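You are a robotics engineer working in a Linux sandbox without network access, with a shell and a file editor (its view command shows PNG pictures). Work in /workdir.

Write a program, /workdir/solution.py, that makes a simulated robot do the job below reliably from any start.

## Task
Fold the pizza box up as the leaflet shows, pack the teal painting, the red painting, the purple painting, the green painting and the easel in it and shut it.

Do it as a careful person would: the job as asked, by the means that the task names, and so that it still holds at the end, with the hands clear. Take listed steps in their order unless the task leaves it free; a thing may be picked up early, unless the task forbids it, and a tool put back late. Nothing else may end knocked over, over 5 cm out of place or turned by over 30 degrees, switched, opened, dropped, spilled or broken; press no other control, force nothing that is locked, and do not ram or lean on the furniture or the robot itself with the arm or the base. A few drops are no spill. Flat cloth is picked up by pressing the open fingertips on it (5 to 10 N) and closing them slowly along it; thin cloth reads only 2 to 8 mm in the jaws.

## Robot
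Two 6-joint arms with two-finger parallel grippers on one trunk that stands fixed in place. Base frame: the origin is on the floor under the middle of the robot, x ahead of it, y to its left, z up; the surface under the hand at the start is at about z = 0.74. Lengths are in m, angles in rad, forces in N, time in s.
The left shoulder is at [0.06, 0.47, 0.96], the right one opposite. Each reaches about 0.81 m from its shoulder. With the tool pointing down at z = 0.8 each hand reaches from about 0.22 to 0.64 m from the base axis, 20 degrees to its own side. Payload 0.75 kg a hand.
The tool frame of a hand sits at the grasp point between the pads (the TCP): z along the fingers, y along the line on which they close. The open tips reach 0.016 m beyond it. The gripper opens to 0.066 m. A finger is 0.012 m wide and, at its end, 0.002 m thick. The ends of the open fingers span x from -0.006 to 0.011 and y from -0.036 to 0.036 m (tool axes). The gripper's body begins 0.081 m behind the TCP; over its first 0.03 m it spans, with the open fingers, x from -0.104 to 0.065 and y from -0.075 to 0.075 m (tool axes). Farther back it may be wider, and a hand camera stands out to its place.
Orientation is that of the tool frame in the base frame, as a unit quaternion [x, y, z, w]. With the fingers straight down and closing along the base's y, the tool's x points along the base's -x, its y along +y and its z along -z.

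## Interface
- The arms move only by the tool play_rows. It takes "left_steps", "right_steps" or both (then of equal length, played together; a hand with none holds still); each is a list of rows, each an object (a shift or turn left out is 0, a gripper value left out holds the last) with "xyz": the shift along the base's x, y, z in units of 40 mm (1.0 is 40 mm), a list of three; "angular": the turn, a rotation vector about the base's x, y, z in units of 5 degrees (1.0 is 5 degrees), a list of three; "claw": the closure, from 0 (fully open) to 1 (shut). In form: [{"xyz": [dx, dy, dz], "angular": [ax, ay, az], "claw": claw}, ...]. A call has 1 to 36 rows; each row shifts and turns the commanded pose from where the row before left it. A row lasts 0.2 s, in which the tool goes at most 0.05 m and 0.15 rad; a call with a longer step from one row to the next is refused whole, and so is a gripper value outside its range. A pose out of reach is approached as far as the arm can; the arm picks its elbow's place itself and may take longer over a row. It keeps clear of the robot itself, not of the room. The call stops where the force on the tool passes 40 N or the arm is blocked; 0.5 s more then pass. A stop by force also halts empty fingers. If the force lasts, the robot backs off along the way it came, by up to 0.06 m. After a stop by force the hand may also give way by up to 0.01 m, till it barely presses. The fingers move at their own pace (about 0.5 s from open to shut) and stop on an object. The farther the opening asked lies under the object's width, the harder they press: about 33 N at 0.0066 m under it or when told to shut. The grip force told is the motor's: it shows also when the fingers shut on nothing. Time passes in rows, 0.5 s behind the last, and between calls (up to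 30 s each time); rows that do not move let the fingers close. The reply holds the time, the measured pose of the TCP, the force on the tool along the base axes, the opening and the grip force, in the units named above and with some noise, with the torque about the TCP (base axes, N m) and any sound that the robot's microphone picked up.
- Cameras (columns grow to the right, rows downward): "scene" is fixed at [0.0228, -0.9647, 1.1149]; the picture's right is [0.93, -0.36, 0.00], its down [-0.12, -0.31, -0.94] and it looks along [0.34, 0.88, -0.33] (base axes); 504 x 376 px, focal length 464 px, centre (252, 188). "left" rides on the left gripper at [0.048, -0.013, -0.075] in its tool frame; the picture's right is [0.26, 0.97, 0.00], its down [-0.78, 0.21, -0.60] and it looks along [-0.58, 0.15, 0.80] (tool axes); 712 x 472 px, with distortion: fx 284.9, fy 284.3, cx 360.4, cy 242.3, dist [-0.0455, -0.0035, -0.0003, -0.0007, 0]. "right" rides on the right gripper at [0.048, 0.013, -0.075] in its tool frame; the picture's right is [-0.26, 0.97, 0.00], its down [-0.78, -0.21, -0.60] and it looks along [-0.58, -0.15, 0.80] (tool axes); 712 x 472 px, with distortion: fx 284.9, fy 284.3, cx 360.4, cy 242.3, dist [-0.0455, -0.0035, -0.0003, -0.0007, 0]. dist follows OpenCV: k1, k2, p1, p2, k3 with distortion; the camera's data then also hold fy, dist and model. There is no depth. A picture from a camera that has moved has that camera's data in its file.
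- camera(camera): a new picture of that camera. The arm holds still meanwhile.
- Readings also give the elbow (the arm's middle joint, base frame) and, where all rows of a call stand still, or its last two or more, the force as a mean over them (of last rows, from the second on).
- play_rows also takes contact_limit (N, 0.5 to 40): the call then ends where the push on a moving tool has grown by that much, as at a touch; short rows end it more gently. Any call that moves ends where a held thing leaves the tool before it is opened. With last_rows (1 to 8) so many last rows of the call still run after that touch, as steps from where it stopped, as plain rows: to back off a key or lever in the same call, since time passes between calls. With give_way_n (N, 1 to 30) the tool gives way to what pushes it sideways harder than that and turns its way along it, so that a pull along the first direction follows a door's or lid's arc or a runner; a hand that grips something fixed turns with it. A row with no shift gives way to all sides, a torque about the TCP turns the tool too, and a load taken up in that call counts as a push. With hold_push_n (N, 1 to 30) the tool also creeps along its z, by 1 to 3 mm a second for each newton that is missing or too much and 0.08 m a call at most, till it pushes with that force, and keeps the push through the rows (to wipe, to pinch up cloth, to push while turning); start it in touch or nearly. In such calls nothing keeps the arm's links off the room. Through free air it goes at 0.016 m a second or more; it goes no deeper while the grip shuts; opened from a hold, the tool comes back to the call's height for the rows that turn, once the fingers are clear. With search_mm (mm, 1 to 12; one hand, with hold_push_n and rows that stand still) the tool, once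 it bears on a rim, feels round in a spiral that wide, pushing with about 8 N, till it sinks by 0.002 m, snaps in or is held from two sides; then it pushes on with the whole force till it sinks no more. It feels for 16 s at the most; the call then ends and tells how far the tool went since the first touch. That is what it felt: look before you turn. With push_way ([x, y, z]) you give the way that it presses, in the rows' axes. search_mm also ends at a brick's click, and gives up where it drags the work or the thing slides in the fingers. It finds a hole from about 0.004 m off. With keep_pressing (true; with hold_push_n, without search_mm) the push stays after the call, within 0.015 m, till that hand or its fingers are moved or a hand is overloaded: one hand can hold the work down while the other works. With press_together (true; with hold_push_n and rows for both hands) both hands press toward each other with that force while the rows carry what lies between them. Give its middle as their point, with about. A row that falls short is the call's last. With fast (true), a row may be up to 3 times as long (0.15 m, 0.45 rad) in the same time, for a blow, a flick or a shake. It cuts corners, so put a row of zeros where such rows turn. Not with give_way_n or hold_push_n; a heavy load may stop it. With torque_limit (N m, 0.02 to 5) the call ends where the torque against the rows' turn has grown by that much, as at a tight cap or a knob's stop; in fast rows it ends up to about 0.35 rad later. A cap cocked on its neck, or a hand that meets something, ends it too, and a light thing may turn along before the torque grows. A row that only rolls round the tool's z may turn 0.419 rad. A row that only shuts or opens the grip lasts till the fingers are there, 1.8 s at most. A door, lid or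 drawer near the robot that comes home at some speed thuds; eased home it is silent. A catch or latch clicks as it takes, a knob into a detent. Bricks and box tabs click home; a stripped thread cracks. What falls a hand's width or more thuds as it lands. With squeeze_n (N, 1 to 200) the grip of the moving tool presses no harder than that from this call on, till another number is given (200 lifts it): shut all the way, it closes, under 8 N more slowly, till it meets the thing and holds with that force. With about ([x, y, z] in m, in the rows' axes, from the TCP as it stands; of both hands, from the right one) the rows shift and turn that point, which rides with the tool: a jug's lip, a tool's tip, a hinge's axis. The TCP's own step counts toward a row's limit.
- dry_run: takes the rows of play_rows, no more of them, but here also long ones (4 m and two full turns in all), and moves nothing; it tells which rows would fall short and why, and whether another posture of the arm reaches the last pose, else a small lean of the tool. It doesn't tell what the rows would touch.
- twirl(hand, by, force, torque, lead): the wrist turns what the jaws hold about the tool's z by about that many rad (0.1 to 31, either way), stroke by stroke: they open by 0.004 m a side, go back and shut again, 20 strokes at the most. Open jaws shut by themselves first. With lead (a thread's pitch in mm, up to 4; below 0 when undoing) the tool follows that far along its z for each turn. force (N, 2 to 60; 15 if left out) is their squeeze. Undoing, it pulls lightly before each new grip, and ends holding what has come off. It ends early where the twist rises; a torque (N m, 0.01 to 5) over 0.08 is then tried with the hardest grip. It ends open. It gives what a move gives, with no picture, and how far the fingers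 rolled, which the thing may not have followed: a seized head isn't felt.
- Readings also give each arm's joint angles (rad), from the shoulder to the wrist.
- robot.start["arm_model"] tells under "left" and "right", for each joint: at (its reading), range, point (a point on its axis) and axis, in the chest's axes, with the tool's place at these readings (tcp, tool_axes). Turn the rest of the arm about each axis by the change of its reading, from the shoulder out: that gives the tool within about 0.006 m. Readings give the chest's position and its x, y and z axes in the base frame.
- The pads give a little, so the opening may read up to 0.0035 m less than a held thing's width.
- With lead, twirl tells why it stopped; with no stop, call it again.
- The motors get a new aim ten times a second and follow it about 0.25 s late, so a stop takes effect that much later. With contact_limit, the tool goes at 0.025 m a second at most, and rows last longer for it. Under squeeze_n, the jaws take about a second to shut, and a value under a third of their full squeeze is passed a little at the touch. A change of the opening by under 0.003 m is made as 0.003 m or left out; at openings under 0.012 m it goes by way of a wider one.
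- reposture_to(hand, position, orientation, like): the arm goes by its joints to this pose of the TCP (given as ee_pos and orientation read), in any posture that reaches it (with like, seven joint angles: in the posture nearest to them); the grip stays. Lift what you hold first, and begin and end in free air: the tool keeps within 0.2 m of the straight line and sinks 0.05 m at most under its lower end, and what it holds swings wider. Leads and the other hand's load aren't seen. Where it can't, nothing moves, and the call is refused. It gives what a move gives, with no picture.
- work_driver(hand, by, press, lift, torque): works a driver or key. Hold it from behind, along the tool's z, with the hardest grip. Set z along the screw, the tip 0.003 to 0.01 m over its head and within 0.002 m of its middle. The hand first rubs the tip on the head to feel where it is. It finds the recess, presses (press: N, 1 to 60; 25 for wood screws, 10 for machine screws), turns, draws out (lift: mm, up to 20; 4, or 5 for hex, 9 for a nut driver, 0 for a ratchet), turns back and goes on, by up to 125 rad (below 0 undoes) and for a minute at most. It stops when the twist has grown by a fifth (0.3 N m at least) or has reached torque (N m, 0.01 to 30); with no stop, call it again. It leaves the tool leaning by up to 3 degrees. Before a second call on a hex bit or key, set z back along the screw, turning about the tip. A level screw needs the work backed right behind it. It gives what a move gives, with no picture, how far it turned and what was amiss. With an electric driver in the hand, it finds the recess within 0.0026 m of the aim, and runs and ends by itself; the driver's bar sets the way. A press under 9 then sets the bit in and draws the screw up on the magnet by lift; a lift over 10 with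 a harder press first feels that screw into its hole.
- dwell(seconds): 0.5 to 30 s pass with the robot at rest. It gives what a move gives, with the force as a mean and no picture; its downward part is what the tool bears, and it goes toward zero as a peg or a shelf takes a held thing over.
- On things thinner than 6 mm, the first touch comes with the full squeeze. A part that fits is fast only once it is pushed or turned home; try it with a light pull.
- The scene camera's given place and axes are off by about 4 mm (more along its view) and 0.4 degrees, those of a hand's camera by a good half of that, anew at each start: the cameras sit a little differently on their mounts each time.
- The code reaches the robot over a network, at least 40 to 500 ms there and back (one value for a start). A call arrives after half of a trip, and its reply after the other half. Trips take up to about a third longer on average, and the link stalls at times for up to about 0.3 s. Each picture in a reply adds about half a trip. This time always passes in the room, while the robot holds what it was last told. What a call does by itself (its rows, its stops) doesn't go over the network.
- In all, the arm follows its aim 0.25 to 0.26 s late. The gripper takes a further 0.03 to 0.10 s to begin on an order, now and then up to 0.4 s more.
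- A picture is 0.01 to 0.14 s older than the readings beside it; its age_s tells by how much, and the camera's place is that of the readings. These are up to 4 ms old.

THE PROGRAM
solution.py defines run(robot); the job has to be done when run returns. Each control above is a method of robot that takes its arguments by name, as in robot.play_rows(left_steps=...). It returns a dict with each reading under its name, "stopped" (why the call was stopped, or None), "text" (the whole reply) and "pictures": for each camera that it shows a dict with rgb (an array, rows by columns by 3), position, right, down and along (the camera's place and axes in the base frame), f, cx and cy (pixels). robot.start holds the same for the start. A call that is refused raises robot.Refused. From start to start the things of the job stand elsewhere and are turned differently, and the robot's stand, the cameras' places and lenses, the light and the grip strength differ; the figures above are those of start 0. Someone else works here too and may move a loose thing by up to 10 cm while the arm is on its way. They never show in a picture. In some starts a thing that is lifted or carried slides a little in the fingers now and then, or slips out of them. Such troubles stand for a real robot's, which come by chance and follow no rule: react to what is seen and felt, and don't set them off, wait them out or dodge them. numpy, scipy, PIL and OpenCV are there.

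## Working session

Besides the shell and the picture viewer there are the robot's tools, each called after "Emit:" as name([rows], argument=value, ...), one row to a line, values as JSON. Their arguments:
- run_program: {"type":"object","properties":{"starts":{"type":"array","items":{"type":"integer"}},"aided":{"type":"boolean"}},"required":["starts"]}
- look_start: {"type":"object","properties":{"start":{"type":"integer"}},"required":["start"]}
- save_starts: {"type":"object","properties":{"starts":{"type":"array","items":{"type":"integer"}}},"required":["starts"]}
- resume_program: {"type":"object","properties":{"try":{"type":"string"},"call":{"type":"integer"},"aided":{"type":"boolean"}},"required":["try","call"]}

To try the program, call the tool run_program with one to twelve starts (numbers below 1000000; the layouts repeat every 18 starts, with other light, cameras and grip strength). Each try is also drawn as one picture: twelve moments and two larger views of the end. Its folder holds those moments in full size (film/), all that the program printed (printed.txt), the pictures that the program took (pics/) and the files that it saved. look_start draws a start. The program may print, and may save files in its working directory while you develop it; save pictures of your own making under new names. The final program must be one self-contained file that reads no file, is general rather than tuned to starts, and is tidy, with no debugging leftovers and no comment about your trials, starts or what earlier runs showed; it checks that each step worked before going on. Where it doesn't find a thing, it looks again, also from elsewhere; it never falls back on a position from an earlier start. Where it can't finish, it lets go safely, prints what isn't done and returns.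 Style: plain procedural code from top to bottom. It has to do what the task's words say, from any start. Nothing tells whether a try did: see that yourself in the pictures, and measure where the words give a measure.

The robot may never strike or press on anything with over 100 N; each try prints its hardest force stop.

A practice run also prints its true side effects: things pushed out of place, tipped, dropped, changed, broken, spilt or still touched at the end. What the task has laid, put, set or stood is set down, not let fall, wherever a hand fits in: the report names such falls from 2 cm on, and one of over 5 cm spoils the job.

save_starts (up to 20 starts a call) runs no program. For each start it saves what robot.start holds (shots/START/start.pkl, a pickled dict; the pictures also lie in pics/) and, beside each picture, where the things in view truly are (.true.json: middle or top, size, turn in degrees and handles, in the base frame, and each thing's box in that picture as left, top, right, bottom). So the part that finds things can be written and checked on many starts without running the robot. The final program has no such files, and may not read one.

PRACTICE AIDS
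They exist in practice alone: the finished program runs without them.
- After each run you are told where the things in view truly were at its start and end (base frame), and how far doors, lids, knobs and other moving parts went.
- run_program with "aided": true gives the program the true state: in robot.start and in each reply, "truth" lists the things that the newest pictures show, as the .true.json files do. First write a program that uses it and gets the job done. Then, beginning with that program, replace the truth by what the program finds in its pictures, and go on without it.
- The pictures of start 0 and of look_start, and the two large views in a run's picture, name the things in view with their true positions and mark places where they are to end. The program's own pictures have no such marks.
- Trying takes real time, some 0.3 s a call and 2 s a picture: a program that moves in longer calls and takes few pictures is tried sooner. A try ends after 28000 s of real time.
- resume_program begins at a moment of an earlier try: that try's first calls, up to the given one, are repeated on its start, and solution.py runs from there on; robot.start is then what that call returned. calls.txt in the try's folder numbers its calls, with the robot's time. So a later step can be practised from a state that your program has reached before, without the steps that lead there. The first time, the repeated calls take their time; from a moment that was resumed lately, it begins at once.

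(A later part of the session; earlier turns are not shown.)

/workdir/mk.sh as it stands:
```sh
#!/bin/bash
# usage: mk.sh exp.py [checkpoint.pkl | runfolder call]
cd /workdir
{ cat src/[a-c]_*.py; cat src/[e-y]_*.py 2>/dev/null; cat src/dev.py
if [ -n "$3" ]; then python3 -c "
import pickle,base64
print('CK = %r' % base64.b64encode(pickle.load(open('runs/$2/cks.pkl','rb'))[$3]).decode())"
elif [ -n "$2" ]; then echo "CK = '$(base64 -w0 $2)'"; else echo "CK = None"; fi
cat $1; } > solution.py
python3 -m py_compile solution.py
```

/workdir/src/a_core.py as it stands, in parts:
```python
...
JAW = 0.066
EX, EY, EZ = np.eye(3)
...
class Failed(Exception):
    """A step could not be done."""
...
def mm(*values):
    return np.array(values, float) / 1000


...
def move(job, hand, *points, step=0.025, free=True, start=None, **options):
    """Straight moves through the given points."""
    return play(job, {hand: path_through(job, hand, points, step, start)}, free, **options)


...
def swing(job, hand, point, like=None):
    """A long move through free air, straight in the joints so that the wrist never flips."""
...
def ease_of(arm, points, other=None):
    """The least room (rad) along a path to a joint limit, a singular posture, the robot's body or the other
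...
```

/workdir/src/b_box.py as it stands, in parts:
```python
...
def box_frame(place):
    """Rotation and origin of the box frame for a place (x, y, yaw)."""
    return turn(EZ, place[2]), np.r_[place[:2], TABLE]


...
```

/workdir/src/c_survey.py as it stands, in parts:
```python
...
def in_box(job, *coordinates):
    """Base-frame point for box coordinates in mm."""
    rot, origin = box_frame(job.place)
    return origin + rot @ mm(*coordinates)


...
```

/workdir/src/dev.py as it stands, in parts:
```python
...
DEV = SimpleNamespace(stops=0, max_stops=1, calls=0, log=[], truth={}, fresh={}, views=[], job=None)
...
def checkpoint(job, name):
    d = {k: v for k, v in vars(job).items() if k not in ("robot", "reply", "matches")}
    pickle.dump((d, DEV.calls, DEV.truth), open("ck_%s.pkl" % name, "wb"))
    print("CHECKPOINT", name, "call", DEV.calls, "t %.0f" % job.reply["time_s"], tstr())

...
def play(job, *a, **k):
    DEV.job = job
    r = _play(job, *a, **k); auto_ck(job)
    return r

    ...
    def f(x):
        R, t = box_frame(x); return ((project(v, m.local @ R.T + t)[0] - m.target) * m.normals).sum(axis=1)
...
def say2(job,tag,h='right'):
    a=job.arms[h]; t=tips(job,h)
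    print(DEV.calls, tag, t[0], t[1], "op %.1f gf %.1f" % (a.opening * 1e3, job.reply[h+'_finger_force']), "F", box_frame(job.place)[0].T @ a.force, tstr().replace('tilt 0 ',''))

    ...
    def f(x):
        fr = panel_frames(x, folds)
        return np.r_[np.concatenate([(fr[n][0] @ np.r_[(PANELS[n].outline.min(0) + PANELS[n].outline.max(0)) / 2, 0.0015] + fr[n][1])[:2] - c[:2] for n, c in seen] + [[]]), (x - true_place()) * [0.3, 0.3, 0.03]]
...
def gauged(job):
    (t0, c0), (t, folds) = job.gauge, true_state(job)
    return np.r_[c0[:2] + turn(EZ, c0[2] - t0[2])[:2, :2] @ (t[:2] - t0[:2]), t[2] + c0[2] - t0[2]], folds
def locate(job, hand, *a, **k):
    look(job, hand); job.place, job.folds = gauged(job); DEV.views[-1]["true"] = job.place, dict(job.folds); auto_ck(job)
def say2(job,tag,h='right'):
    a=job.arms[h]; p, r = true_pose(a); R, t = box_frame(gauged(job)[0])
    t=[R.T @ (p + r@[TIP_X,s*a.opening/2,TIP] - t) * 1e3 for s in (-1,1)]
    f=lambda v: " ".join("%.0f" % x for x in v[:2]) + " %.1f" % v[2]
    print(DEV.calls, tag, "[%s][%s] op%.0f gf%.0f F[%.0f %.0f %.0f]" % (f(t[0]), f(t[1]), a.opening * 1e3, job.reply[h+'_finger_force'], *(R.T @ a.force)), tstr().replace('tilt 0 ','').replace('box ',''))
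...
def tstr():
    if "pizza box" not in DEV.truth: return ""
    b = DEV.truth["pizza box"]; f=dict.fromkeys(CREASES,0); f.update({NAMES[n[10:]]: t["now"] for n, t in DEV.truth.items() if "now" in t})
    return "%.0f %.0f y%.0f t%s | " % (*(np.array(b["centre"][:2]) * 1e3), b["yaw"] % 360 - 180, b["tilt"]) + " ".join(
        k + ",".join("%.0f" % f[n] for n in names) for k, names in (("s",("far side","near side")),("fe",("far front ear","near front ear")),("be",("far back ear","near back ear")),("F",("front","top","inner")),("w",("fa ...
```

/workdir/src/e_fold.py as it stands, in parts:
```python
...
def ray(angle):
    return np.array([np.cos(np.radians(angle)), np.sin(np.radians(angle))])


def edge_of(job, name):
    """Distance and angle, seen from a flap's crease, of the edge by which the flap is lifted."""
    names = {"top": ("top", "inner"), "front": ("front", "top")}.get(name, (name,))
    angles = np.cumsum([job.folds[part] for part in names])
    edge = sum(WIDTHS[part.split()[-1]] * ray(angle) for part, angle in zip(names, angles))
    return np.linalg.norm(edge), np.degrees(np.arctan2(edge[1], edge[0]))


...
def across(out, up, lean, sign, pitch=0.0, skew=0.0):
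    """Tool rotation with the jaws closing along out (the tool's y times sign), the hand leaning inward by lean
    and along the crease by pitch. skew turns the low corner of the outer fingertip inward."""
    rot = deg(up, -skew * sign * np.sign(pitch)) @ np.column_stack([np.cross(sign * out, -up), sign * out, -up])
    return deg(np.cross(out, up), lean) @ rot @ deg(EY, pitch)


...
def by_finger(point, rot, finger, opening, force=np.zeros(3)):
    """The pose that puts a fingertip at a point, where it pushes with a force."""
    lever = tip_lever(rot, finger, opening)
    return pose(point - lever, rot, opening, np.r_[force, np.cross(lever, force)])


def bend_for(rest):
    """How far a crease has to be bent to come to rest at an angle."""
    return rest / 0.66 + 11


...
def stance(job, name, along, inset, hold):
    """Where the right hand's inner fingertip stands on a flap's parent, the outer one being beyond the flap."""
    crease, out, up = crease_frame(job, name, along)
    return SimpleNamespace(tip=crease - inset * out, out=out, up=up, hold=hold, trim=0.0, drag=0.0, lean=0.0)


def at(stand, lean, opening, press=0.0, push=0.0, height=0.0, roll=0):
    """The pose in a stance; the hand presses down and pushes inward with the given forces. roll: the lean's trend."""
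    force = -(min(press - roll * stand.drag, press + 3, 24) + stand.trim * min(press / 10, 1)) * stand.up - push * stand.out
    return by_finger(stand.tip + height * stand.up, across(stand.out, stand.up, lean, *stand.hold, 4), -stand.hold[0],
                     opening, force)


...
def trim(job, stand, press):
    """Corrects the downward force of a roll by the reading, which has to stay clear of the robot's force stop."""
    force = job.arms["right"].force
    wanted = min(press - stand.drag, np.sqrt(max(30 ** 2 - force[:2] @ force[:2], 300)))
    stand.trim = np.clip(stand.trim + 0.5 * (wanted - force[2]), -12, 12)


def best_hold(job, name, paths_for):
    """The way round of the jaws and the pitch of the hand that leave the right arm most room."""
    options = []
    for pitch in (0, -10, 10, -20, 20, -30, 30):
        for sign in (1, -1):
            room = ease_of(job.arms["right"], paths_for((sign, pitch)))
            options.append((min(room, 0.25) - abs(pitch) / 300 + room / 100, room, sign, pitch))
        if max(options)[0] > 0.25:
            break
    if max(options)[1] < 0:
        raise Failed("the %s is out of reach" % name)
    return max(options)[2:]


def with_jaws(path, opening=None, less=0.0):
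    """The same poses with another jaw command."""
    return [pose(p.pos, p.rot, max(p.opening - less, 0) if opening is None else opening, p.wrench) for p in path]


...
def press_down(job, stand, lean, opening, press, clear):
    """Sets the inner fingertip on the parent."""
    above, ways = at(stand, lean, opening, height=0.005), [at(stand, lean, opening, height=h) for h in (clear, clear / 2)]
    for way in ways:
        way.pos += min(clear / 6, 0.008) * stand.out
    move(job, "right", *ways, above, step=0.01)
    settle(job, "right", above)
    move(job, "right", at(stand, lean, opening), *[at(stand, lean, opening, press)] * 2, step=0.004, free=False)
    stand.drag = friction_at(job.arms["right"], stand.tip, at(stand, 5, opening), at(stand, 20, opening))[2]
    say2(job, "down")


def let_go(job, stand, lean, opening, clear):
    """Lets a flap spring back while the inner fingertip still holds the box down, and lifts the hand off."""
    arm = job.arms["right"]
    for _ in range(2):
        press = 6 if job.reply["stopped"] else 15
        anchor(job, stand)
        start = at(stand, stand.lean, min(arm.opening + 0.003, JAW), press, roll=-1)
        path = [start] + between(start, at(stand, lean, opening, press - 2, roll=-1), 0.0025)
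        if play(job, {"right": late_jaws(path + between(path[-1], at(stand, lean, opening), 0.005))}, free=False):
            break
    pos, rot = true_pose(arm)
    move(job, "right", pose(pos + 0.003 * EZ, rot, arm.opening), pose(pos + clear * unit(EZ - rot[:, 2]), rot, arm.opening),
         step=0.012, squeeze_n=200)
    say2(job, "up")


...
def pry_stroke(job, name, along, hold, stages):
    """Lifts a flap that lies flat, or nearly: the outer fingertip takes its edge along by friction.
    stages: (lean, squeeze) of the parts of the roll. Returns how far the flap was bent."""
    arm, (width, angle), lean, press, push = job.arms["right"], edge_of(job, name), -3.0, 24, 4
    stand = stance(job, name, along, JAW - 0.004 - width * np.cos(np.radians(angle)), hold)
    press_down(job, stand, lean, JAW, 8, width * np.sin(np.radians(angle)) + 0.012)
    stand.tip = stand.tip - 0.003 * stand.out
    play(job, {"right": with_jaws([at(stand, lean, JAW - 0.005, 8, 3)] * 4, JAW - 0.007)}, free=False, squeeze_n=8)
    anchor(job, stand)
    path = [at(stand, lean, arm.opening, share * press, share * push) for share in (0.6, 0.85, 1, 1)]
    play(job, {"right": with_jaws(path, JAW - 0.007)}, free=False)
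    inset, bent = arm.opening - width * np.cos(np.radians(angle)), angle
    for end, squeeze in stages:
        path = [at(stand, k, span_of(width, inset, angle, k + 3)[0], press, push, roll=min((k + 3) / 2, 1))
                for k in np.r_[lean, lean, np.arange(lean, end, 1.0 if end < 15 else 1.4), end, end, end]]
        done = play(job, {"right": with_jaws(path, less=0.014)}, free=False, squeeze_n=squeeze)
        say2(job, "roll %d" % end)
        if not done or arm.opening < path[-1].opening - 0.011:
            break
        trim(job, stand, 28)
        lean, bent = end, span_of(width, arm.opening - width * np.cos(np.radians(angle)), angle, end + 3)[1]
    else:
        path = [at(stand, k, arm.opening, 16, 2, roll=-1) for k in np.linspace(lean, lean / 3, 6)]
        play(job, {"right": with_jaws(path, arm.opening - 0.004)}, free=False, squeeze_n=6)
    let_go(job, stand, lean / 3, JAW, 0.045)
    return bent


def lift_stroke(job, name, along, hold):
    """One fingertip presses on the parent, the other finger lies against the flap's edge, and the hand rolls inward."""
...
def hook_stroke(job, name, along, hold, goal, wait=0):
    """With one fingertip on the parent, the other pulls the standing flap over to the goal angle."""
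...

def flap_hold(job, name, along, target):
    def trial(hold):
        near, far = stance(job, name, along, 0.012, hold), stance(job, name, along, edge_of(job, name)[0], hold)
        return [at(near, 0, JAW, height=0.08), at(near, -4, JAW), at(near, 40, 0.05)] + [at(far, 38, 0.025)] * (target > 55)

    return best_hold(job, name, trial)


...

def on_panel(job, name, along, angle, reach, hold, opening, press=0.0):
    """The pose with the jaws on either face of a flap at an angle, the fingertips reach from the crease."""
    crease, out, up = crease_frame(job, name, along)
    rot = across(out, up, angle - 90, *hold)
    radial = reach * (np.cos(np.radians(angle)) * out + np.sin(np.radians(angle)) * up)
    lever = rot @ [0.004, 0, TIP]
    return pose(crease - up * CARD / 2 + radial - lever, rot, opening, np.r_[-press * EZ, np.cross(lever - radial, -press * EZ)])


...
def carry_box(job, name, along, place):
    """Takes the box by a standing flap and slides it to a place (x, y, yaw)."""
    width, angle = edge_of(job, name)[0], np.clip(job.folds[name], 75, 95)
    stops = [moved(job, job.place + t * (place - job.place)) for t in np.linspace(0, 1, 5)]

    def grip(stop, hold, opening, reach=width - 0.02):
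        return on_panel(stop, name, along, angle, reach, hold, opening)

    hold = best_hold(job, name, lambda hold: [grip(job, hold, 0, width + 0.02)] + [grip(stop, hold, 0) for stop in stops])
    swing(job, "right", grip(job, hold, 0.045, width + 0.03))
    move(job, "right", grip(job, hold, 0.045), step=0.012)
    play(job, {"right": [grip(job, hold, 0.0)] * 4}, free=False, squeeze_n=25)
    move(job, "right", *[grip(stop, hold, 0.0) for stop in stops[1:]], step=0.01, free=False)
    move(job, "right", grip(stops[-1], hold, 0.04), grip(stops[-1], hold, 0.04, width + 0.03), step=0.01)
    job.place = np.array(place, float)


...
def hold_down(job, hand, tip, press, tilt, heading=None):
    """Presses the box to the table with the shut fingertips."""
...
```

```bash
cd /workdir; python3 - <<'EOF'
s=open('src/e_fold.py').read()
s=s.replace('''    path = [at(stand, lean, arm.opening, share * press, share * push) for share in (0.6, 0.85, 1, 1)]
    play(job, {"right": with_jaws(path, JAW - 0.007)}, free=False)
''','''    for share in (0.6, 0.85, 1):
        play(job, {"right": with_jaws([at(stand, lean, arm.opening, share * press, share * push)] * 2, JAW - 0.007)}, free=False)
        stand.trim -= max(arm.force[2] - share * press - 1, 0)
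        say2(job, "press %.1f" % stand.trim)
''')
open('src/e_fold.py','w').write(s)
s=open('src/dev.py').read()
s=s.replace('''if any(abs(f[n])>0.5 for n in names))''','''if any(abs(f[n])>0.5 for n in names) and not (k in ("s","fe","F") and f["inner"]>85 and abs(f["top"]-90)<3))''')
open('src/dev.py','w').write(s)
EOF
cat > dev/x27.py <<'EOF'
def experiment(job):
    DEV.max_stops=3
    job.place, job.folds = gauged(job)
    for name,along,hold in (('far wing',-225,(-1,0)),('near wing',-225,(1,0))):
        swing(job, "right", at(stance(job, name, along, 0.012, hold), 0, JAW, height=0.09)); locate(job,'right')
        pry_stroke(job,name,along,hold,((0.5,10),(7,14),(14,14),(22,12)))
EOF
./mk.sh dev/x27.py 056_start16 421
```

```text
(no output)
```

Emit:
resume_program(try="056_start16", call=421, aided=true)

```text
start 16: the program ran to its end; ended at 1372 s after 34 calls; force stops 3, the hardest at 54 N; side effects: none; picture: runs/059_start16/film.png
truly, at the start (base frame, m): pizza box middle [0.383, -0.211, 0.741], turned -171.0 degrees; teal painting middle [0.462, 0.14, 0.757], turned -74.0 degrees; pizza box inside top [0.384, -0.213, 0.743], turned -171.0 degrees; red painting middle [0.487, 0.054, 0.757], turned -73.0 degrees; purple painting middle [0.553, 0.167, 0.757], turned -75.0 degrees; green painting middle [0.579, 0.081, 0.757], turned -72.0 degrees; easel middle [0.657, 0.151, 0.758], turned -74.0 degrees; pizza box front wall middle [0.366, -0.097, 0.741], turned to -0.0 degrees (shut 90.0, open 0.0); pizza box wall top middle [0.362, -0.07, 0.741], turned to -0.0 degrees (shut 90.0, open 0.0); pizza box left side middle [0.503, -0.193, 0.741], turned to 0.0 degrees (shut 90.0, open 0.0); pizza box right side middle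 [0.264, -0.23, 0.741], turned to 0.0 degrees (shut 90.0, open 0.0); pizza box inner wall middle [0.358, -0.043, 0.741], turned to 0.0 degrees (shut 90.0, open 0.0); pizza box back wall middle [0.401, -0.326, 0.741], turned to -0.0 degrees (shut 90.0, open 0.0); pizza box left front ear middle [0.485, -0.077, 0.741], turned to -0.0 degrees (shut 90.0, open 0.0); pizza box right front ear middle [0.246, -0.114, 0.741], turned to -0.0 degrees (shut 90.0, open 0.0); pizza box left back ear middle [0.52, -0.307, 0.741], turned to 0.0 degrees (shut 90.0, open 0.0)
truly, at the end (base frame, m): pizza box middle [0.399, -0.242, 0.742], turned 177.0 degrees; teal painting middle [0.462, 0.14, 0.757], turned -74.0 degrees; pizza box inside top [0.399, -0.243, 0.743], turned 177.0 degrees; red painting middle [0.487, 0.054, 0.757], turned -73.0 degrees; purple painting middle [0.553, 0.167, 0.757], turned -75.0 degrees; green painting middle [0.579, 0.081, 0.757], turned -72.0 degrees; easel middle [0.657, 0.151, 0.758], turned -74.0 degrees; pizza box right lid wing middle [0.275, -0.464, 0.745], turned to 10.8 degrees (shut 90.0, open 0.0); pizza box lid middle [0.385, -0.468, 0.741], turned to 0.0 degrees (shut 90.0, open 0.0); pizza box right back ear middle [0.323, -0.329, 0.766], turned to 82.8 degrees (shut 90.0, open 0.0); pizza box back wall middle [0.392, -0.357, 0.742], turned to -0.0 degrees (shut 90.0, open 0.0); pizza box lid flap middle [0.379, -0.573, 0.742], turned to 0.1 degrees (shut 90.0, open 0.0); pizza box left back ear middle [0.463, -0.338, 0.766], turned to 82.4 degrees (shut 90.0, open 0.0); pizza box left lid wing middle [0.495, -0.478, 0.745], turned to 10.8 degrees (shut 90.0, open 0.0); pizza box right side middle [0.302, -0.236, 0.766], turned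 to 89.2 degrees (shut 90.0, open 0.0); pizza box left side middle [0.496, -0.248, 0.766], turned to 89.2 degrees (shut 90.0, open 0.0)
truly, parts that move: pizza box front wall turns from 90 (shut) to 0 (open) degrees: -0 at the start, -2.1 to 92.7 on the way, 89.4 at the end; pizza box wall top turns from 90 (shut) to 0 (open) degrees: -0 at the start, -0.2 to 94.2 on the way, 89.3 at the end; pizza box left side turns from 90 (shut) to 0 (open) degrees: 0 at the start, 0 to 142.1 on the way, 89.2 at the end; pizza box right side turns from 90 (shut) to 0 (open) degrees: 0 at the start, 0 to 139.8 on the way, 89.2 at the end; pizza box inner wall turns from 90 (shut) to 0 (open) degrees: 0 at the start, 0 to 109.8 on the way, 89.9 at the end; pizza box back wall turns from 90 (shut) to 0 (open) degrees: -0 at the start, -0.7 to 0.1 on the way, -0 at the end; pizza box left front ear turns from 90 (shut) to 0 (open) degrees: -0 at the start, -16.2 to 144.6 on the way, 89.6 at the end; pizza box right front ear turns from 90 (shut) to 0 (open) degrees: -0 at the start, -13.5 to 144.8 on the way, 89.6 at the end
427 down [136 -225 -1.0][70 -225 2.5] op66 gf0 F[1 -0 6] 405 -245 y-3 t0 | be82,83
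429 press 0.0 [132 -224 -1.4][72 -225 1.4] op60 gf2 F[12 0 13] 403 -244 y-4 t0 | be82,83
430 press 0.0 [132 -224 -1.5][72 -225 1.3] op60 gf1 F[8 0 19] 403 -244 y-4 t0 | be82,83
431 press -0.4 [132 -225 -1.5][72 -225 1.4] op60 gf0 F[10 1 25] 403 -244 y-4 t0 | be82,83
432 roll 0 [132 -225 2.1][73 -225 1.7] op60 gf8 F[13 -0 19] 403 -244 y-4 t0 | be82,83 w5,0,0
433 roll 7 [131 -225 8.5][72 -225 1.8] op59 gf13 F[14 -0 22] 402 -244 y-4 t0 | be82,83 w14,0,0
434 roll 14 [129 -225 14.9][72 -225 1.8] op58 gf12 F[14 1 22] 401 -244 y-4 t0 | be82,83 w24,0,0
435 roll 22 [125 -225 22.1][72 -225 2.0] op56 gf11 F[15 0 23] 401 -244 y-4 t0 | be82,83 w36,0,0
438 up [134 -222 55.7][69 -223 47.7] op66 gf0 F[1 -1 -7] 397 -243 y-4 t0 | be82,83 w11,0,0
445 down [-73 -227 2.9][-139 -227 -0.3] op66 gf0 F[0 -1 1] 397 -243 y-4 t0 | be82,83 w11,0,0
447 press 0.0 [-73 -225 2.9][-132 -224 -0.3] op60 gf0 F[3 -0 8] 399 -242 y-3 t0 | be82,83 w11,-0,0
448 press 0.0 [-73 -225 2.7][-133 -224 -0.4] op59 gf0 F[1 -0 17] 399 -242 y-3 t0 | be82,83 w11,-0,0
449 press 0.0 [-73 -225 2.7][-133 -224 -0.4] op59 gf0 F[3 1 17] 399 -242 y-3 t0 | be82,83 w11,-0,0
450 roll 0 [-77 -225 2.2][-132 -225 2.5] op55 gf9 F[-4 1 15] 399 -242 y-3 t0 | be82,83 w11,4,0
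451 roll 7 [-76 -225 2.1][-131 -225 8.3] op55 gf11 F[-7 1 26] 399 -242 y-3 t0 | be82,83 w11,13,0
452 roll 14 [-76 -226 1.9][-128 -225 14.4] op54 gf12 F[-10 -0 32] 399 -242 y-3 t0 | be82,83 w11,22,0
  STOP 453 stopped in row 11 (right hand): the force on the tool passed its limit at 54 N (the readin
453 roll 22 [-76 -225 3.0][-126 -224 23.0] op53 gf0 F[-3 -0 7] 398 -242 y-4 t0 | be82,83 w11,11,0
455 up [-74 -227 46.0][-139 -227 50.4] op65 gf0 F[1 -0 -8] 399 -242 y-3 t0 | be82,83 w11,11,0
```

```bash
cd /workdir; python3 - <<'EOF'
s=open('src/e_fold.py').read()
s=s.replace('''    return by_finger(stand.tip + height * stand.up, across(''','''    height += 0.002 * np.sin(np.radians(max(lean, 0)))     # the fingertip rolls onto its back edge
    return by_finger(stand.tip + height * stand.up, across(''')
s=s.replace('''np.sqrt(max(30 ** 2 - force[:2] @ force[:2], 300)))
    stand.trim = np.clip(stand.trim + 0.5 * (wanted - force[2]), -12, 12)''','''np.sqrt(max(28 ** 2 - force[:2] @ force[:2], 300)))
    stand.trim = np.clip(stand.trim + (0.4 if wanted > force[2] else 0.8) * (wanted - force[2]), -14, 10)''')
s=s.replace('''        say2(job, "press %.1f" % stand.trim)
''','')
s=s.replace('''def best_hold(job, name, paths_for):
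    """The way round of the jaws and the pitch of the hand that leave the right arm most room."""
    options = []
    for pitch in (0, -10, 10, -20, 20, -30, 30):
        for sign in (1, -1):
            room = ease_of(job.arms["right"], paths_for((sign, pitch)))
            options.append((min(room, 0.25) - abs(pitch) / 300 + room / 100, room, sign, pitch))
        if max(options)[0] > 0.25:
            break
    if max(options)[1] < 0:
        raise Failed("the %s is out of reach" % name)
    return max(options)[2:]
''','''def best_hold(job, paths_for, pitches=(0, -10, 10, -20, 20, -30, 30)):
    """The way round of the jaws and the least pitch of the hand that leave the right arm room, and that room."""
    options = []
    for pitch in pitches:
        for sign in (1, -1):
            room = ease_of(job.arms["right"], paths_for((sign, pitch)))
            options.append((min(room, 0.12) - abs(pitch) / 300 + room / 100, (sign, pitch), room))
        if max(options)[2] > 0.12:
            break
    return max(options)[1:]
''')
a=s.index('def flap_hold'); b=s.index('def on_panel')
s=s[:a]+'''def roll_hold(job, name, along, inset, lean, opening, **options):
    """best_hold for a stroke that rolls the hand to a lean."""
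    def trial(hold):
        stand = stance(job, name, along, inset, hold)
        return [at(stand, 0, JAW, height=0.08), at(stand, -4, JAW), at(stand, lean, opening)]

    return best_hold(job, trial, **options)


def next_stroke(job, name, along, tries, goal):
    """The hold and the stroke that suit the angle at which a flap rests. tries: strokes that did not move it."""
    (width, angle), firm = edge_of(job, name), 0.55 / edge_of(job, name)[0] * (1, 1.2, 0.85, 1.35)[tries % 4]
    if angle < 3.5:
        for count in (5, 4):
            stages = ((0.5, 0.75 * firm), (7, firm), (14, firm), (22, 0.88 * firm), (31, 0.7 * firm))[:count]
            hold, room = roll_hold(job, name, along, 0.062 - width, stages[-1][0], 0.056, pitches=(0,))
            if room > 0:
                break
        return hold, room, lambda: pry_stroke(job, name, along, hold, stages)
    if angle < 18:
        hold, room = roll_hold(job, name, along, 0.062 - width, 32, 0.054)
        stages = (2, 0.6 * firm), (11, 0.8 * firm), (21, 0.7 * firm), (32, 0.55 * firm)
        return hold, room, lambda: pry_stroke(job, name, along, hold, stages)
    if angle < 42:
        hold, room = roll_hold(job, name, along, 0.02, 40, 0.045)
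        return hold, room, lambda: lift_stroke(job, name, along, hold)
    hold, room = roll_hold(job, name, along, width - 0.005, 42, 0.02)
    return hold, room, lambda: hook_stroke(job, name, along, hold, goal, 4)


def raise_flap(job, name, along, target):
    """Lifts a flap in strokes, and over-bends it, until it rests at the target angle."""
    goal, last, tries = bend_for(target) + 12, -9, 0
    for _ in range(12):
        swing(job, "right", at(stance(job, name, along, 0.012, next_stroke(job, name, along, 0, goal)[0]), 0, JAW, height=0.09))
        locate(job, "right", name)
        angle = edge_of(job, name)[1]
        if angle > target - 4:
            return
        tries = tries + 1 if angle < last + 2 else 0
        if tries > 1: raise Failed("no progress")
        goal += min(target - angle, 4) / 0.66 if last >= 42 else 0
        last = angle
        hold, room, stroke = next_stroke(job, name, along, tries, goal)
        print("--", name, hold, round(room, 2))
        if room < 0:
            raise Failed("the %s is out of reach" % name)
        swing(job, "right", at(stance(job, name, along, 0.012, hold), 0, JAW, height=0.09))
        stroke()
    raise Failed("the %s did not stay up" % name)


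'''+s[b:]
s=s.replace('''    hold = best_hold(job, name, lambda hold: [grip(job, hold, 0, width + 0.02)] + [grip(stop, hold, 0) for stop in stops])
''','''    hold, room = best_hold(job, lambda hold: [grip(job, hold, 0, width + 0.02)] + [grip(stop, hold, 0) for stop in stops])
''')
s=s.replace('''        say2(job, "roll %d" % end)
        if not done or arm.opening < path[-1].opening - 0.011:
            break''','''        if end > 20: say2(job, "roll %d" % end)
        if not done or arm.opening < path[-1].opening - 0.011:
            say2(job, "slip %d" % end)
            break''').replace('''    say2(job, "down")\n''','').replace('''    say2(job, "up")\n''','')
open('src/e_fold.py','w').write(s)
EOF
cat > dev/x27.py <<'EOF'
def experiment(job):
    DEV.max_stops=3
    job.place, job.folds = gauged(job)
    for name,along in (('far wing',-225),('near wing',-225),('flap',0)):
        raise_flap(job,name,along,80)
        checkpoint(job,name.replace(' ','_'))
EOF
./mk.sh dev/x27.py 056_start16 421
```

```text
(no output)
```

Emit:
resume_program(try="056_start16", call=421, aided=true)

```text
start 16: the program ran to its end; ended at 1435 s after 63 calls; force stops 0; side effects: none; picture: runs/060_start16/film.png
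truly, at the start (base frame, m): pizza box middle [0.383, -0.211, 0.741], turned -171.0 degrees; teal painting middle [0.462, 0.14, 0.757], turned -74.0 degrees; pizza box inside top [0.384, -0.213, 0.743], turned -171.0 degrees; red painting middle [0.487, 0.054, 0.757], turned -73.0 degrees; purple painting middle [0.553, 0.167, 0.757], turned -75.0 degrees; green painting middle [0.579, 0.081, 0.757], turned -72.0 degrees; easel middle [0.657, 0.151, 0.758], turned -74.0 degrees; pizza box front wall middle [0.366, -0.097, 0.741], turned to -0.0 degrees (shut 90.0, open 0.0); pizza box wall top middle [0.362, -0.07, 0.741], turned to -0.0 degrees (shut 90.0, open 0.0); pizza box left side middle [0.503, -0.193, 0.741], turned to 0.0 degrees (shut 90.0, open 0.0); pizza box right side middle [0.264, -0.23, 0.741], turned to 0.0 degrees (shut 90.0, open 0.0); pizza box inner wall middle [0.358, -0.043, 0.741], turned to 0.0 degrees (shut 90.0, open 0.0); pizza box back wall middle [0.401, -0.326, 0.741], turned to -0.0 degrees (shut 90.0, open 0.0); pizza box left front ear middle [0.485, -0.077, 0.741], turned to -0.0 degrees (shut 90.0, open 0.0); pizza box right front ear middle [0.246, -0.114, 0.741], turned to -0.0 degrees (shut 90.0, open 0.0); pizza box left back ear middle [0.52, -0.307, 0.741], turned to 0.0 degrees (shut 90.0, open 0.0)
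truly, at the end (base frame, m): pizza box middle [0.384, -0.243, 0.742], turned 176.0 degrees; teal painting middle [0.462, 0.14, 0.757], turned -74.0 degrees; pizza box inside top [0.384, -0.245, 0.743], turned 176.0 degrees; red painting middle [0.487, 0.054, 0.757], turned -73.0 degrees; purple painting middle [0.553, 0.167, 0.757], turned -75.0 degrees; green painting middle [0.579, 0.081, 0.757], turned -72.0 degrees; easel middle [0.657, 0.151, 0.758], turned -74.0 degrees; pizza box right lid wing middle [0.256, -0.464, 0.742], turned to 0.0 degrees (shut 90.0, open 0.0); pizza box lid middle [0.367, -0.469, 0.741], turned to 0.0 degrees (shut 90.0, open 0.0); pizza box right back ear middle [0.307, -0.329, 0.766], turned to 82.8 degrees (shut 90.0, open 0.0); pizza box back wall middle [0.375, -0.358, 0.742], turned to -0.0 degrees (shut 90.0, open 0.0); pizza box lid flap middle [0.359, -0.574, 0.742], turned to 0.1 degrees (shut 90.0, open 0.0); pizza box left lid wing middle [0.461, -0.479, 0.76], turned to 81.5 degrees (shut 90.0, open 0.0); pizza box right side middle [0.287, -0.236, 0.766], turned to 89.2 degrees (shut 90.0, open 0.0); pizza box left back ear middle [0.447, -0.34, 0.766], turned to 82.4 degrees (shut 90.0, open 0.0); pizza box left side middle [0.481, -0.25, 0.766], turned to 89.2 degrees (shut 90.0, open 0.0)
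truly, parts that move: pizza box front wall turns from 90 (shut) to 0 (open) degrees: -0 at the start, -0 to 89.4 on the way, 89.4 at the end; pizza box wall top turns from 90 (shut) to 0 (open) degrees: -0 at the start, -0 to 89.3 on the way, 89.3 at the end; pizza box left side turns from 90 (shut) to 0 (open) degrees: 0 at the start, 0 to 89.2 on the way, 89.2 at the end; pizza box right side turns from 90 (shut) to 0 (open) degrees: 0 at the start, 0 to 89.2 on the way, 89.2 at the end; pizza box inner wall turns from 90 (shut) to 0 (open) degrees: 0 at the start, 0 to 89.9 on the way, 89.9 at the end; pizza box back wall turns from 90 (shut) to 0 (open) degrees: -0 at the start, -0.1 to -0 on the way, -0 at the end; pizza box left front ear turns from 90 (shut) to 0 (open) degrees: -0 at the start, -0 to -0 on the way, -0 at the end; pizza box right front ear turns from 90 (shut) to 0 (open) degrees: -0 at the start, -0 to -0 on the way, -0 at the end
-- far wing (-1, 0) 0.03
437 roll 22 [125 -225 21.5][72 -225 1.7] op56 gf11 F[14 1 22] 402 -244 y-4 t0 | be82,83 w36,0,0
-- far wing (-1, 10) 0.12
452 roll 21 [121 -226 21.1][72 -230 2.9] op52 gf8 F[8 3 21] 394 -243 y-4 t0 | be82,83 w52,0,0
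453 roll 32 [112 -226 27.7][72 -229 3.4] op47 gf9 F[8 -3 18] 394 -243 y-4 t0 | be82,83 w70,0,0
-- far wing (-1, 10) 0.12
466 lift 29 [90 -229 21.2][68 -230 3.2] op29 gf0 F[8 -1 13] 388 -243 y-4 t0 | be82,83 w110,0,0
-- far wing (-1, 10) 0.12
478 hook 144 op 23.7 [71 -228 17.7][54 -230 3.0] op22 gf0 F[8 0 18] 386 -243 y-4 t0 | be82,83 w141,0,0
CHECKPOINT far_wing call 482 t 1431 384 -243 y-4 t0 | be82,83 w82,0,0
-- near wing (1, 0) -0.24
FAILED the near wing is out of reach
```

```bash
cd /workdir; cat > dev/x27.py <<'EOF'
def experiment(job):
    DEV.max_stops=3
    job.place, job.folds = gauged(job)
    carry_box(job,'far side',-40,np.array([0.405,-0.245,0.05])); say2(job,'carried')
    for name,along in (('near wing',-225),('flap',0)):
        raise_flap(job,name,along,80)
        checkpoint(job,name.replace(' ','_'))
EOF
./mk.sh dev/x27.py 060_start16 482
```

```text
(no output)
```

Emit:
resume_program(try="060_start16", call=482, aided=true)

```text
start 16: the program ran to its end; ended at 1737 s after 127 calls; force stops 0; side effects: none; picture: runs/061_start16/film.png
truly, at the start (base frame, m): pizza box middle [0.383, -0.211, 0.741], turned -171.0 degrees; teal painting middle [0.462, 0.14, 0.757], turned -74.0 degrees; pizza box inside top [0.384, -0.213, 0.743], turned -171.0 degrees; red painting middle [0.487, 0.054, 0.757], turned -73.0 degrees; purple painting middle [0.553, 0.167, 0.757], turned -75.0 degrees; green painting middle [0.579, 0.081, 0.757], turned -72.0 degrees; easel middle [0.657, 0.151, 0.758], turned -74.0 degrees; pizza box front wall middle [0.366, -0.097, 0.741], turned to -0.0 degrees (shut 90.0, open 0.0); pizza box wall top middle [0.362, -0.07, 0.741], turned to -0.0 degrees (shut 90.0, open 0.0); pizza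 box left side middle [0.503, -0.193, 0.741], turned to 0.0 degrees (shut 90.0, open 0.0); pizza box right side middle [0.264, -0.23, 0.741], turned to 0.0 degrees (shut 90.0, open 0.0); pizza box inner wall middle [0.358, -0.043, 0.741], turned to 0.0 degrees (shut 90.0, open 0.0); pizza box back wall middle [0.401, -0.326, 0.741], turned to -0.0 degrees (shut 90.0, open 0.0); pizza box left front ear middle [0.485, -0.077, 0.741], turned to -0.0 degrees (shut 90.0, open 0.0); pizza box right front ear middle [0.246, -0.114, 0.741], turned to -0.0 degrees (shut 90.0, open 0.0); pizza box left back ear middle [0.52, -0.307, 0.741], turned to 0.0 degrees (shut 90.0, open 0.0)
truly, at the end (base frame, m): pizza box middle [0.418, -0.23, 0.742], turned -175.0 degrees; teal painting middle [0.462, 0.14, 0.757], turned -74.0 degrees; pizza box inside top [0.419, -0.232, 0.743], turned -175.0 degrees; red painting middle [0.487, 0.054, 0.757], turned -73.0 degrees; purple painting middle [0.553, 0.167, 0.757], turned -75.0 degrees; green painting middle [0.579, 0.081, 0.757], turned -72.0 degrees; easel middle [0.657, 0.151, 0.758], turned -74.0 degrees; pizza box lid flap middle [0.447, -0.545, 0.761], turned to 81.4 degrees (shut 90.0, open 0.0); pizza box lid middle [0.439, -0.456, 0.741], turned to 0.0 degrees (shut 90.0, open 0.0); pizza box left lid wing middle [0.534, -0.45, 0.76], turned to 81.4 degrees (shut 90.0, open 0.0); pizza box right lid wing middle [0.344, -0.468, 0.76], turned to 76.6 degrees (shut 90.0, open 0.0); pizza box back wall middle [0.429, -0.346, 0.742], turned to -0.0 degrees (shut 90.0, open 0.0); pizza box left back ear middle [0.497, -0.315, 0.766], turned to 82.3 degrees (shut 90.0, open 0.0); pizza box right back ear middle [0.357, -0.328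, 0.766], turned to 82.7 degrees (shut 90.0, open 0.0); pizza box left side middle [0.515, -0.221, 0.766], turned to 89.2 degrees (shut 90.0, open 0.0); box leaflet middle [0.709, -0.308, 0.873], turned -92.0 degrees
truly, parts that move: pizza box front wall turns from 90 (shut) to 0 (open) degrees: -0 at the start, -0 to 89.4 on the way, 89.4 at the end; pizza box wall top turns from 90 (shut) to 0 (open) degrees: -0 at the start, -0 to 89.3 on the way, 89.3 at the end; pizza box left side turns from 90 (shut) to 0 (open) degrees: 0 at the start, 0 to 89.3 on the way, 89.2 at the end; pizza box right side turns from 90 (shut) to 0 (open) degrees: 0 at the start, 0 to 89.2 on the way, 89.1 at the end; pizza box inner wall turns from 90 (shut) to 0 (open) degrees: 0 at the start, 0 to 89.9 on the way, 89.9 at the end; pizza box back wall turns from 90 (shut) to 0 (open) degrees: -0 at the start, -0.1 to -0 on the way, -0 at the end; pizza box left front ear turns from 90 (shut) to 0 (open) degrees: -0 at the start, -0 to 89.6 on the way, 89.6 at the end; pizza box right front ear turns from 90 (shut) to 0 (open) degrees: -0 at the start, -0 to -0 on the way, -0 at the end
487 carried [77 -39 76.9][117 -39 76.2] op40 gf0 F[1 1 -7] 408 -242 y4 t0 | be82,83 w82,0,0
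-- near wing (-1, 0) 0.14
502 roll 22 [-125 -224 21.4][-75 -225 2.1] op54 gf11 F[-14 0 30] 409 -241 y4 t0 | be82,83 w82,34,0
503 roll 31 [-119 -224 28.6][-75 -225 2.5] op52 gf10 F[-12 2 25] 409 -241 y4 t0 | be82,83 w82,47,0
-- near wing (-1, 0) 0.16
521 roll 21 [-121 -225 19.8][-73 -226 2.3] op51 gf9 F[-14 -0 31] 412 -241 y5 t0 | be82,83 w82,51,0
522 roll 32 [-112 -225 26.2][-72 -225 2.2] op47 gf7 F[-15 1 31] 412 -241 y5 t0 | be82,83 w82,68,0
-- near wing (-1, 0) 0.19
532 lift 32 [-94 -225 21.1][-70 -224 2.2] op30 gf0 F[-17 2 30] 420 -237 y7 t0 | be82,83 w81,105,0
-- near wing (-1, 0) 0.21
542 hook 144 op 23.5 [-74 -225 17.5][-57 -225 2.2] op23 gf0 F[-6 0 27] 419 -237 y6 t0 | be82,83 w81,136,0
CHECKPOINT near_wing call 546 t 1587 420 -237 y6 t0 | be82,83 w81,77,0
-- flap (-1, 0) 0.5
561 roll 22 [0 -348 19.2][0 -305 2.2] op46 gf8 F[0 -6 16] 420 -237 y6 t0 | be82,83 w81,77,31
562 roll 31 [-0 -344 24.0][-0 -305 1.6] op45 gf7 F[-2 -5 24] 420 -236 y6 t0 | be82,83 w81,77,40
-- flap (-1, 0) 0.5
580 roll 21 [-2 -342 19.5][-2 -294 1.9] op51 gf8 F[1 -2 22] 419 -233 y6 t0 | be82,83 w81,77,53
581 roll 32 [-2 -335 25.3][-2 -294 1.7] op47 gf5 F[-1 -3 26] 419 -233 y6 t0 | be82,83 w81,77,68
-- flap (-1, 0) 0.5
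593 lift 33 [-2 -315 22.3][-1 -290 2.5] op32 gf0 F[-3 -4 14] 419 -230 y5 t0 | be82,83 w81,77,105
-- flap (-1, 0) 0.5
605 hook 144 op 23.3 [-2 -294 16.7][-2 -278 2.1] op22 gf0 F[-3 -4 20] 419 -230 y5 t0 | be82,83 w81,77,141
CHECKPOINT flap call 609 t 1737 418 -230 y5 t0 | be82,83 w81,77,81
```

```bash
cd /workdir; cat > dev/x28.py <<'EOF'
def on_lid(back, lid, reach, inside):
    return mm(-91.5, 1.5) + 0.0481 * ray(180 - back) + reach * ray(180 - back - lid) + inside * ray(90 - back - lid)
def lift_lid(job, X=0, end=80):
    R=box_frame(job.place)[0]; A=job.arms['right']
    def grip(a, hold, opening, reach=0.026):
        lid=min(a/3,10); back=a-lid
        p=on_lid(back,lid,0.174,0)+reach*ray(180-a-job.folds['flap'])
        rot=across(-R[:,1],EZ,job.folds['flap']-90+0.75*a,*hold)
        return by_finger(in_box(job,X,*(1000*p)),rot,0,opening)
    hold,room=best_hold(job,lambda h:[grip(0,h,0,0.08)]+[grip(a,h,0) for a in np.linspace(0,end,5)]); print(hold,room)
    swing(job,'right',grip(0,hold,0.04,0.08)); move(job,'right',grip(0,hold,0.04),step=0.012)
    play(job,{'right':[grip(0,hold,0)]*4},free=False,squeeze_n=12); say2(job,'pinch')
    for a,b in ((0,20),(20,40),(40,60),(60,end)):
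        play(job,{'right':[grip(k,hold,0) for k in np.arange(a+2,b+1,2)]},free=False); say2(job,'%d'%b)
    play(job,{'right':[grip(k,hold,0) for k in np.arange(end,41,-3)]},free=False); say2(job,'back')
    play(job,{'right':[grip(42,hold,0.04)]*3},free=False,squeeze_n=200); say2(job,'open')
    move(job,'right',grip(42,hold,0.04,0.08),step=0.012); say2(job,'off')
def experiment(job):
    DEV.max_stops=1
    job.place, job.folds = gauged(job)
    hold_down(job,'left',in_box(job,-40,30,3),15,40)
    lift_lid(job); checkpoint(job,'lifted')
EOF
./mk.sh dev/x28.py 061_start16 609
```

```text
(no output)
```

Emit:
resume_program(try="061_start16", call=609, aided=true)

```text
start 16: the program ran to its end; ended at 1737 s after 0 calls; force stops 2, the hardest at 51 N; side effects: none; picture: runs/062_start16/film.png
truly, at the start (base frame, m): pizza box middle [0.383, -0.211, 0.741], turned -171.0 degrees; teal painting middle [0.462, 0.14, 0.757], turned -74.0 degrees; pizza box inside top [0.384, -0.213, 0.743], turned -171.0 degrees; red painting middle [0.487, 0.054, 0.757], turned -73.0 degrees; purple painting middle [0.553, 0.167, 0.757], turned -75.0 degrees; green painting middle [0.579, 0.081, 0.757], turned -72.0 degrees; easel middle [0.657, 0.151, 0.758], turned -74.0 degrees; pizza box front wall middle [0.366, -0.097, 0.741], turned to -0.0 degrees (shut 90.0, open 0.0); pizza box wall top middle [0.362, -0.07, 0.741], turned to -0.0 degrees (shut 90.0, open 0.0); pizza box left side middle [0.503, -0.193, 0.741], turned to 0.0 degrees (shut 90.0, open 0.0); pizza box right side middle [0.264, -0.23, 0.741], turned to 0.0 degrees (shut 90.0, open 0.0); pizza box inner wall middle [0.358, -0.043, 0.741], turned to 0.0 degrees (shut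 90.0, open 0.0); pizza box back wall middle [0.401, -0.326, 0.741], turned to -0.0 degrees (shut 90.0, open 0.0); pizza box left front ear middle [0.485, -0.077, 0.741], turned to -0.0 degrees (shut 90.0, open 0.0); pizza box right front ear middle [0.246, -0.114, 0.741], turned to -0.0 degrees (shut 90.0, open 0.0); pizza box left back ear middle [0.52, -0.307, 0.741], turned to 0.0 degrees (shut 90.0, open 0.0)
truly, at the end (base frame, m): pizza box middle [0.418, -0.23, 0.742], turned -175.0 degrees; teal painting middle [0.462, 0.14, 0.757], turned -74.0 degrees; pizza box inside top [0.419, -0.232, 0.743], turned -175.0 degrees; red painting middle [0.487, 0.054, 0.757], turned -73.0 degrees; purple painting middle [0.553, 0.167, 0.757], turned -75.0 degrees; green painting middle [0.579, 0.081, 0.757], turned -72.0 degrees; easel middle [0.657, 0.151, 0.758], turned -74.0 degrees; pizza box lid flap middle [0.447, -0.545, 0.761], turned to 81.4 degrees (shut 90.0, open 0.0); pizza box lid middle [0.439, -0.456, 0.741], turned to 0.0 degrees (shut 90.0, open 0.0); pizza box left lid wing middle [0.534, -0.45, 0.76], turned to 81.4 degrees (shut 90.0, open 0.0); pizza box right lid wing middle [0.344, -0.468, 0.76], turned to 76.6 degrees (shut 90.0, open 0.0); pizza box back wall middle [0.429, -0.346, 0.742], turned to -0.0 degrees (shut 90.0, open 0.0); pizza box left back ear middle [0.497, -0.315, 0.766], turned to 82.3 degrees (shut 90.0, open 0.0); pizza box right back ear middle [0.357, -0.328, 0.766], turned to 82.7 degrees (shut 90.0, open 0.0); pizza box left side middle [0.515, -0.221, 0.766], turned to 89.2 degrees (shut 90.0, open 0.0); box leaflet middle [0.709, -0.308, 0.873], turned -92.0 degrees
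truly, parts that move: pizza box front wall turns from 90 (shut) to 0 (open) degrees: -0 at the start, -2.1 to 92.7 on the way, 89.4 at the end; pizza box wall top turns from 90 (shut) to 0 (open) degrees: -0 at the start, -0.2 to 94.2 on the way, 89.3 at the end; pizza box left side turns from 90 (shut) to 0 (open) degrees: 0 at the start, 0 to 142.1 on the way, 89.2 at the end; pizza box right side turns from 90 (shut) to 0 (open) degrees: 0 at the start, 0 to 139.8 on the way, 89.1 at the end; pizza box inner wall turns from 90 (shut) to 0 (open) degrees: 0 at the start, 0 to 109.8 on the way, 89.9 at the end; pizza box back wall turns from 90 (shut) to 0 (open) degrees: -0 at the start, -0.7 to 0.1 on the way, -0 at the end; pizza box left front ear turns from 90 (shut) to 0 (open) degrees: -0 at the start, -16.2 to 144.6 on the way, 89.6 at the end; pizza box right front ear turns from 90 (shut) to 0 (open) degrees: -0 at the start, -13.5 to 144.8 on the way, 89.6 at the end
FAILED the left arm cannot reach [ 0.4 -0.2  0.8]
```

```bash
cd /workdir; python3 - <<'EOF'
s=open('dev/x28.py').read()
s=s.replace("    hold_down(job,'left'","    carry_box(job,'far side',-20,np.array([0.37,-0.15,0.1])); locate(job,'right'); say2(job,'carried')\n    hold_down(job,'left'")
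open('dev/x28.py','w').write(s)
EOF
./mk.sh dev/x28.py 061_start16 609
```

```text
(no output)
```

Emit:
resume_program(try="061_start16", call=609, aided=true)

```text
start 16: the program ran to its end; ended at 1790 s after 19 calls; force stops 0; side effects: art box is still touched; picture: runs/063_start16/film.png
truly, at the start (base frame, m): pizza box middle [0.383, -0.211, 0.741], turned -171.0 degrees; teal painting middle [0.462, 0.14, 0.757], turned -74.0 degrees; pizza box inside top [0.384, -0.213, 0.743], turned -171.0 degrees; red painting middle [0.487, 0.054, 0.757], turned -73.0 degrees; purple painting middle [0.553, 0.167, 0.757], turned -75.0 degrees; green painting middle [0.579, 0.081, 0.757], turned -72.0 degrees; easel middle [0.657, 0.151, 0.758], turned -74.0 degrees; pizza box front wall middle [0.366, -0.097, 0.741], turned to -0.0 degrees (shut 90.0, open 0.0); pizza box wall top middle [0.362, -0.07, 0.741], turned to -0.0 degrees (shut 90.0, open 0.0); pizza box left side middle [0.503, -0.193, 0.741], turned to 0.0 degrees (shut 90.0, open 0.0); pizza box right side middle [0.264, -0.23, 0.741], turned to 0.0 degrees (shut 90.0, open 0.0); pizza box inner wall middle [0.358, -0.043, 0.741], turned to 0.0 degrees (shut 90.0, open 0.0); pizza box back wall middle [0.401, -0.326, 0.741], turned to -0.0 degrees (shut 90.0, open 0.0); pizza box left front ear middle [0.485, -0.077, 0.741], turned to -0.0 degrees (shut 90.0, open 0.0); pizza box right front ear middle [0.246, -0.114, 0.741], turned to -0.0 degrees (shut 90.0, open 0.0); pizza box left back ear middle [0.52, -0.307, 0.741], turned to 0.0 degrees (shut 90.0, open 0.0)
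truly, at the end (base frame, m): pizza box middle [0.37, -0.141, 0.741], turned -174.0 degrees; teal painting middle [0.462, 0.14, 0.757], turned -74.0 degrees; red painting middle [0.487, 0.054, 0.757], turned -73.0 degrees; purple painting middle [0.553, 0.167, 0.757], turned -75.0 degrees; green painting middle [0.579, 0.081, 0.757], turned -72.0 degrees; easel middle [0.657, 0.151, 0.758], turned -74.0 degrees; pizza box right side middle [0.274, -0.152, 0.766], turned to 89.1 degrees (shut 90.0, open 0.0); pizza box front wall middle [0.36, -0.05, 0.766], turned to 89.4 degrees (shut 90.0, open 0.0); pizza box wall top middle [0.36, -0.053, 0.79], turned to 89.2 degrees (shut 90.0, open 0.0); pizza box right back ear middle [0.31, -0.24, 0.766], turned to 82.7 degrees (shut 90.0, open 0.0); pizza box left side middle [0.466, -0.131, 0.766], turned to 89.2 degrees (shut 90.0, open 0.0); pizza box back wall middle [0.382, -0.256, 0.743], turned to 2.6 degrees (shut 90.0, open 0.0); pizza box left back ear middle [0.449, -0.225, 0.766], turned to 82.3 degrees (shut 90.0, open 0.0); pizza box lid middle [0.394, -0.366, 0.746], turned to -1.0 degrees (shut 90.0, open 0.0); pizza box left lid wing middle [0.489, -0.359, 0.765], turned to 81.3 degrees (shut 90.0, open 0.0); pizza box lid flap middle [0.404, -0.456, 0.768], turned to 76.5 degrees (shut 90.0, open 0.0)
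truly, parts that move: pizza box front wall turns from 90 (shut) to 0 (open) degrees: -0 at the start, -0 to 89.4 on the way, 89.4 at the end; pizza box wall top turns from 90 (shut) to 0 (open) degrees: -0 at the start, -0 to 89.2 on the way, 89.2 at the end; pizza box left side turns from 90 (shut) to 0 (open) degrees: 0 at the start, 0 to 89.2 on the way, 89.2 at the end; pizza box right side turns from 90 (shut) to 0 (open) degrees: 0 at the start, 0 to 89.1 on the way, 89.1 at the end; pizza box inner wall turns from 90 (shut) to 0 (open) degrees: 0 at the start, 0 to 89.9 on the way, 89.9 at the end; pizza box back wall turns from 90 (shut) to 0 (open) degrees: -0 at the start, -0 to 2.6 on the way, 2.6 at the end; pizza box left front ear turns from 90 (shut) to 0 (open) degrees: -0 at the start, -0 to -0 on the way, -0 at the end; pizza box right front ear turns from 90 (shut) to 0 (open) degrees: -0 at the start, -0 to -0 on the way, -0 at the end
615 carried [77 -17 79.6][117 -17 79.0] op40 gf0 F[5 4 -5] 372 -148 y7 t0 | be82,83 w81,77,81
618 hold tilt 40 [-38 18 7.3][-38 18 7.3] op0 gf25 F[-2 2 22] 370 -141 y6 t0 | be82,83 w81,77,81
(-1, 0) 0.2922650465078702
621 pinch [6 -334 26.1][6 -315 29.0] op19 gf0 F[-3 0 2] 370 -141 y6 t0 | be82,83 w81,77,81
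622 20 [5 -308 96.2][5 -306 95.9] op2 gf14 F[1 -1 -7] 370 -141 y6 t0 | be82,83 w81,77,75 L0,7
623 40 [4 -269 159.2][4 -269 159.1] op0 gf0 F[-7 -3 -1] 370 -141 y6 t0 | be82,83 w81,77,77 L0,11
  STOP 624 stopped in row 1 (right hand): the held thing left the tool; the commanded pose is now the
624 60 [5 -258 160.5][5 -258 160.5] op0 gf26 F[0 -0 1] 370 -141 y6 t0 | be82,83 w81,77,76 L3,11
625 80 [1 -121 225.2][1 -121 225.2] op0 gf25 F[-6 -7 -1] 370 -141 y6 t0 | be82,83 w81,77,76 L3,-1
626 back [4 -248 169.3][4 -248 169.3] op0 gf26 F[9 3 -1] 370 -141 y6 t0 | be82,83 w81,77,76 L3,-1
627 open [4 -273 171.8][3 -236 156.2] op40 gf0 F[9 4 -1] 370 -141 y6 t0 | be82,83 w81,77,76 L3,-1
628 off [4 -244 216.2][4 -207 200.5] op40 gf0 F[2 -1 -5] 370 -141 y6 t0 | be82,83 w81,77,76 L3,-1
CHECKPOINT lifted call 628 t 1790 370 -141 y6 t0 | be82,83 w81,77,76 L3,-1
```

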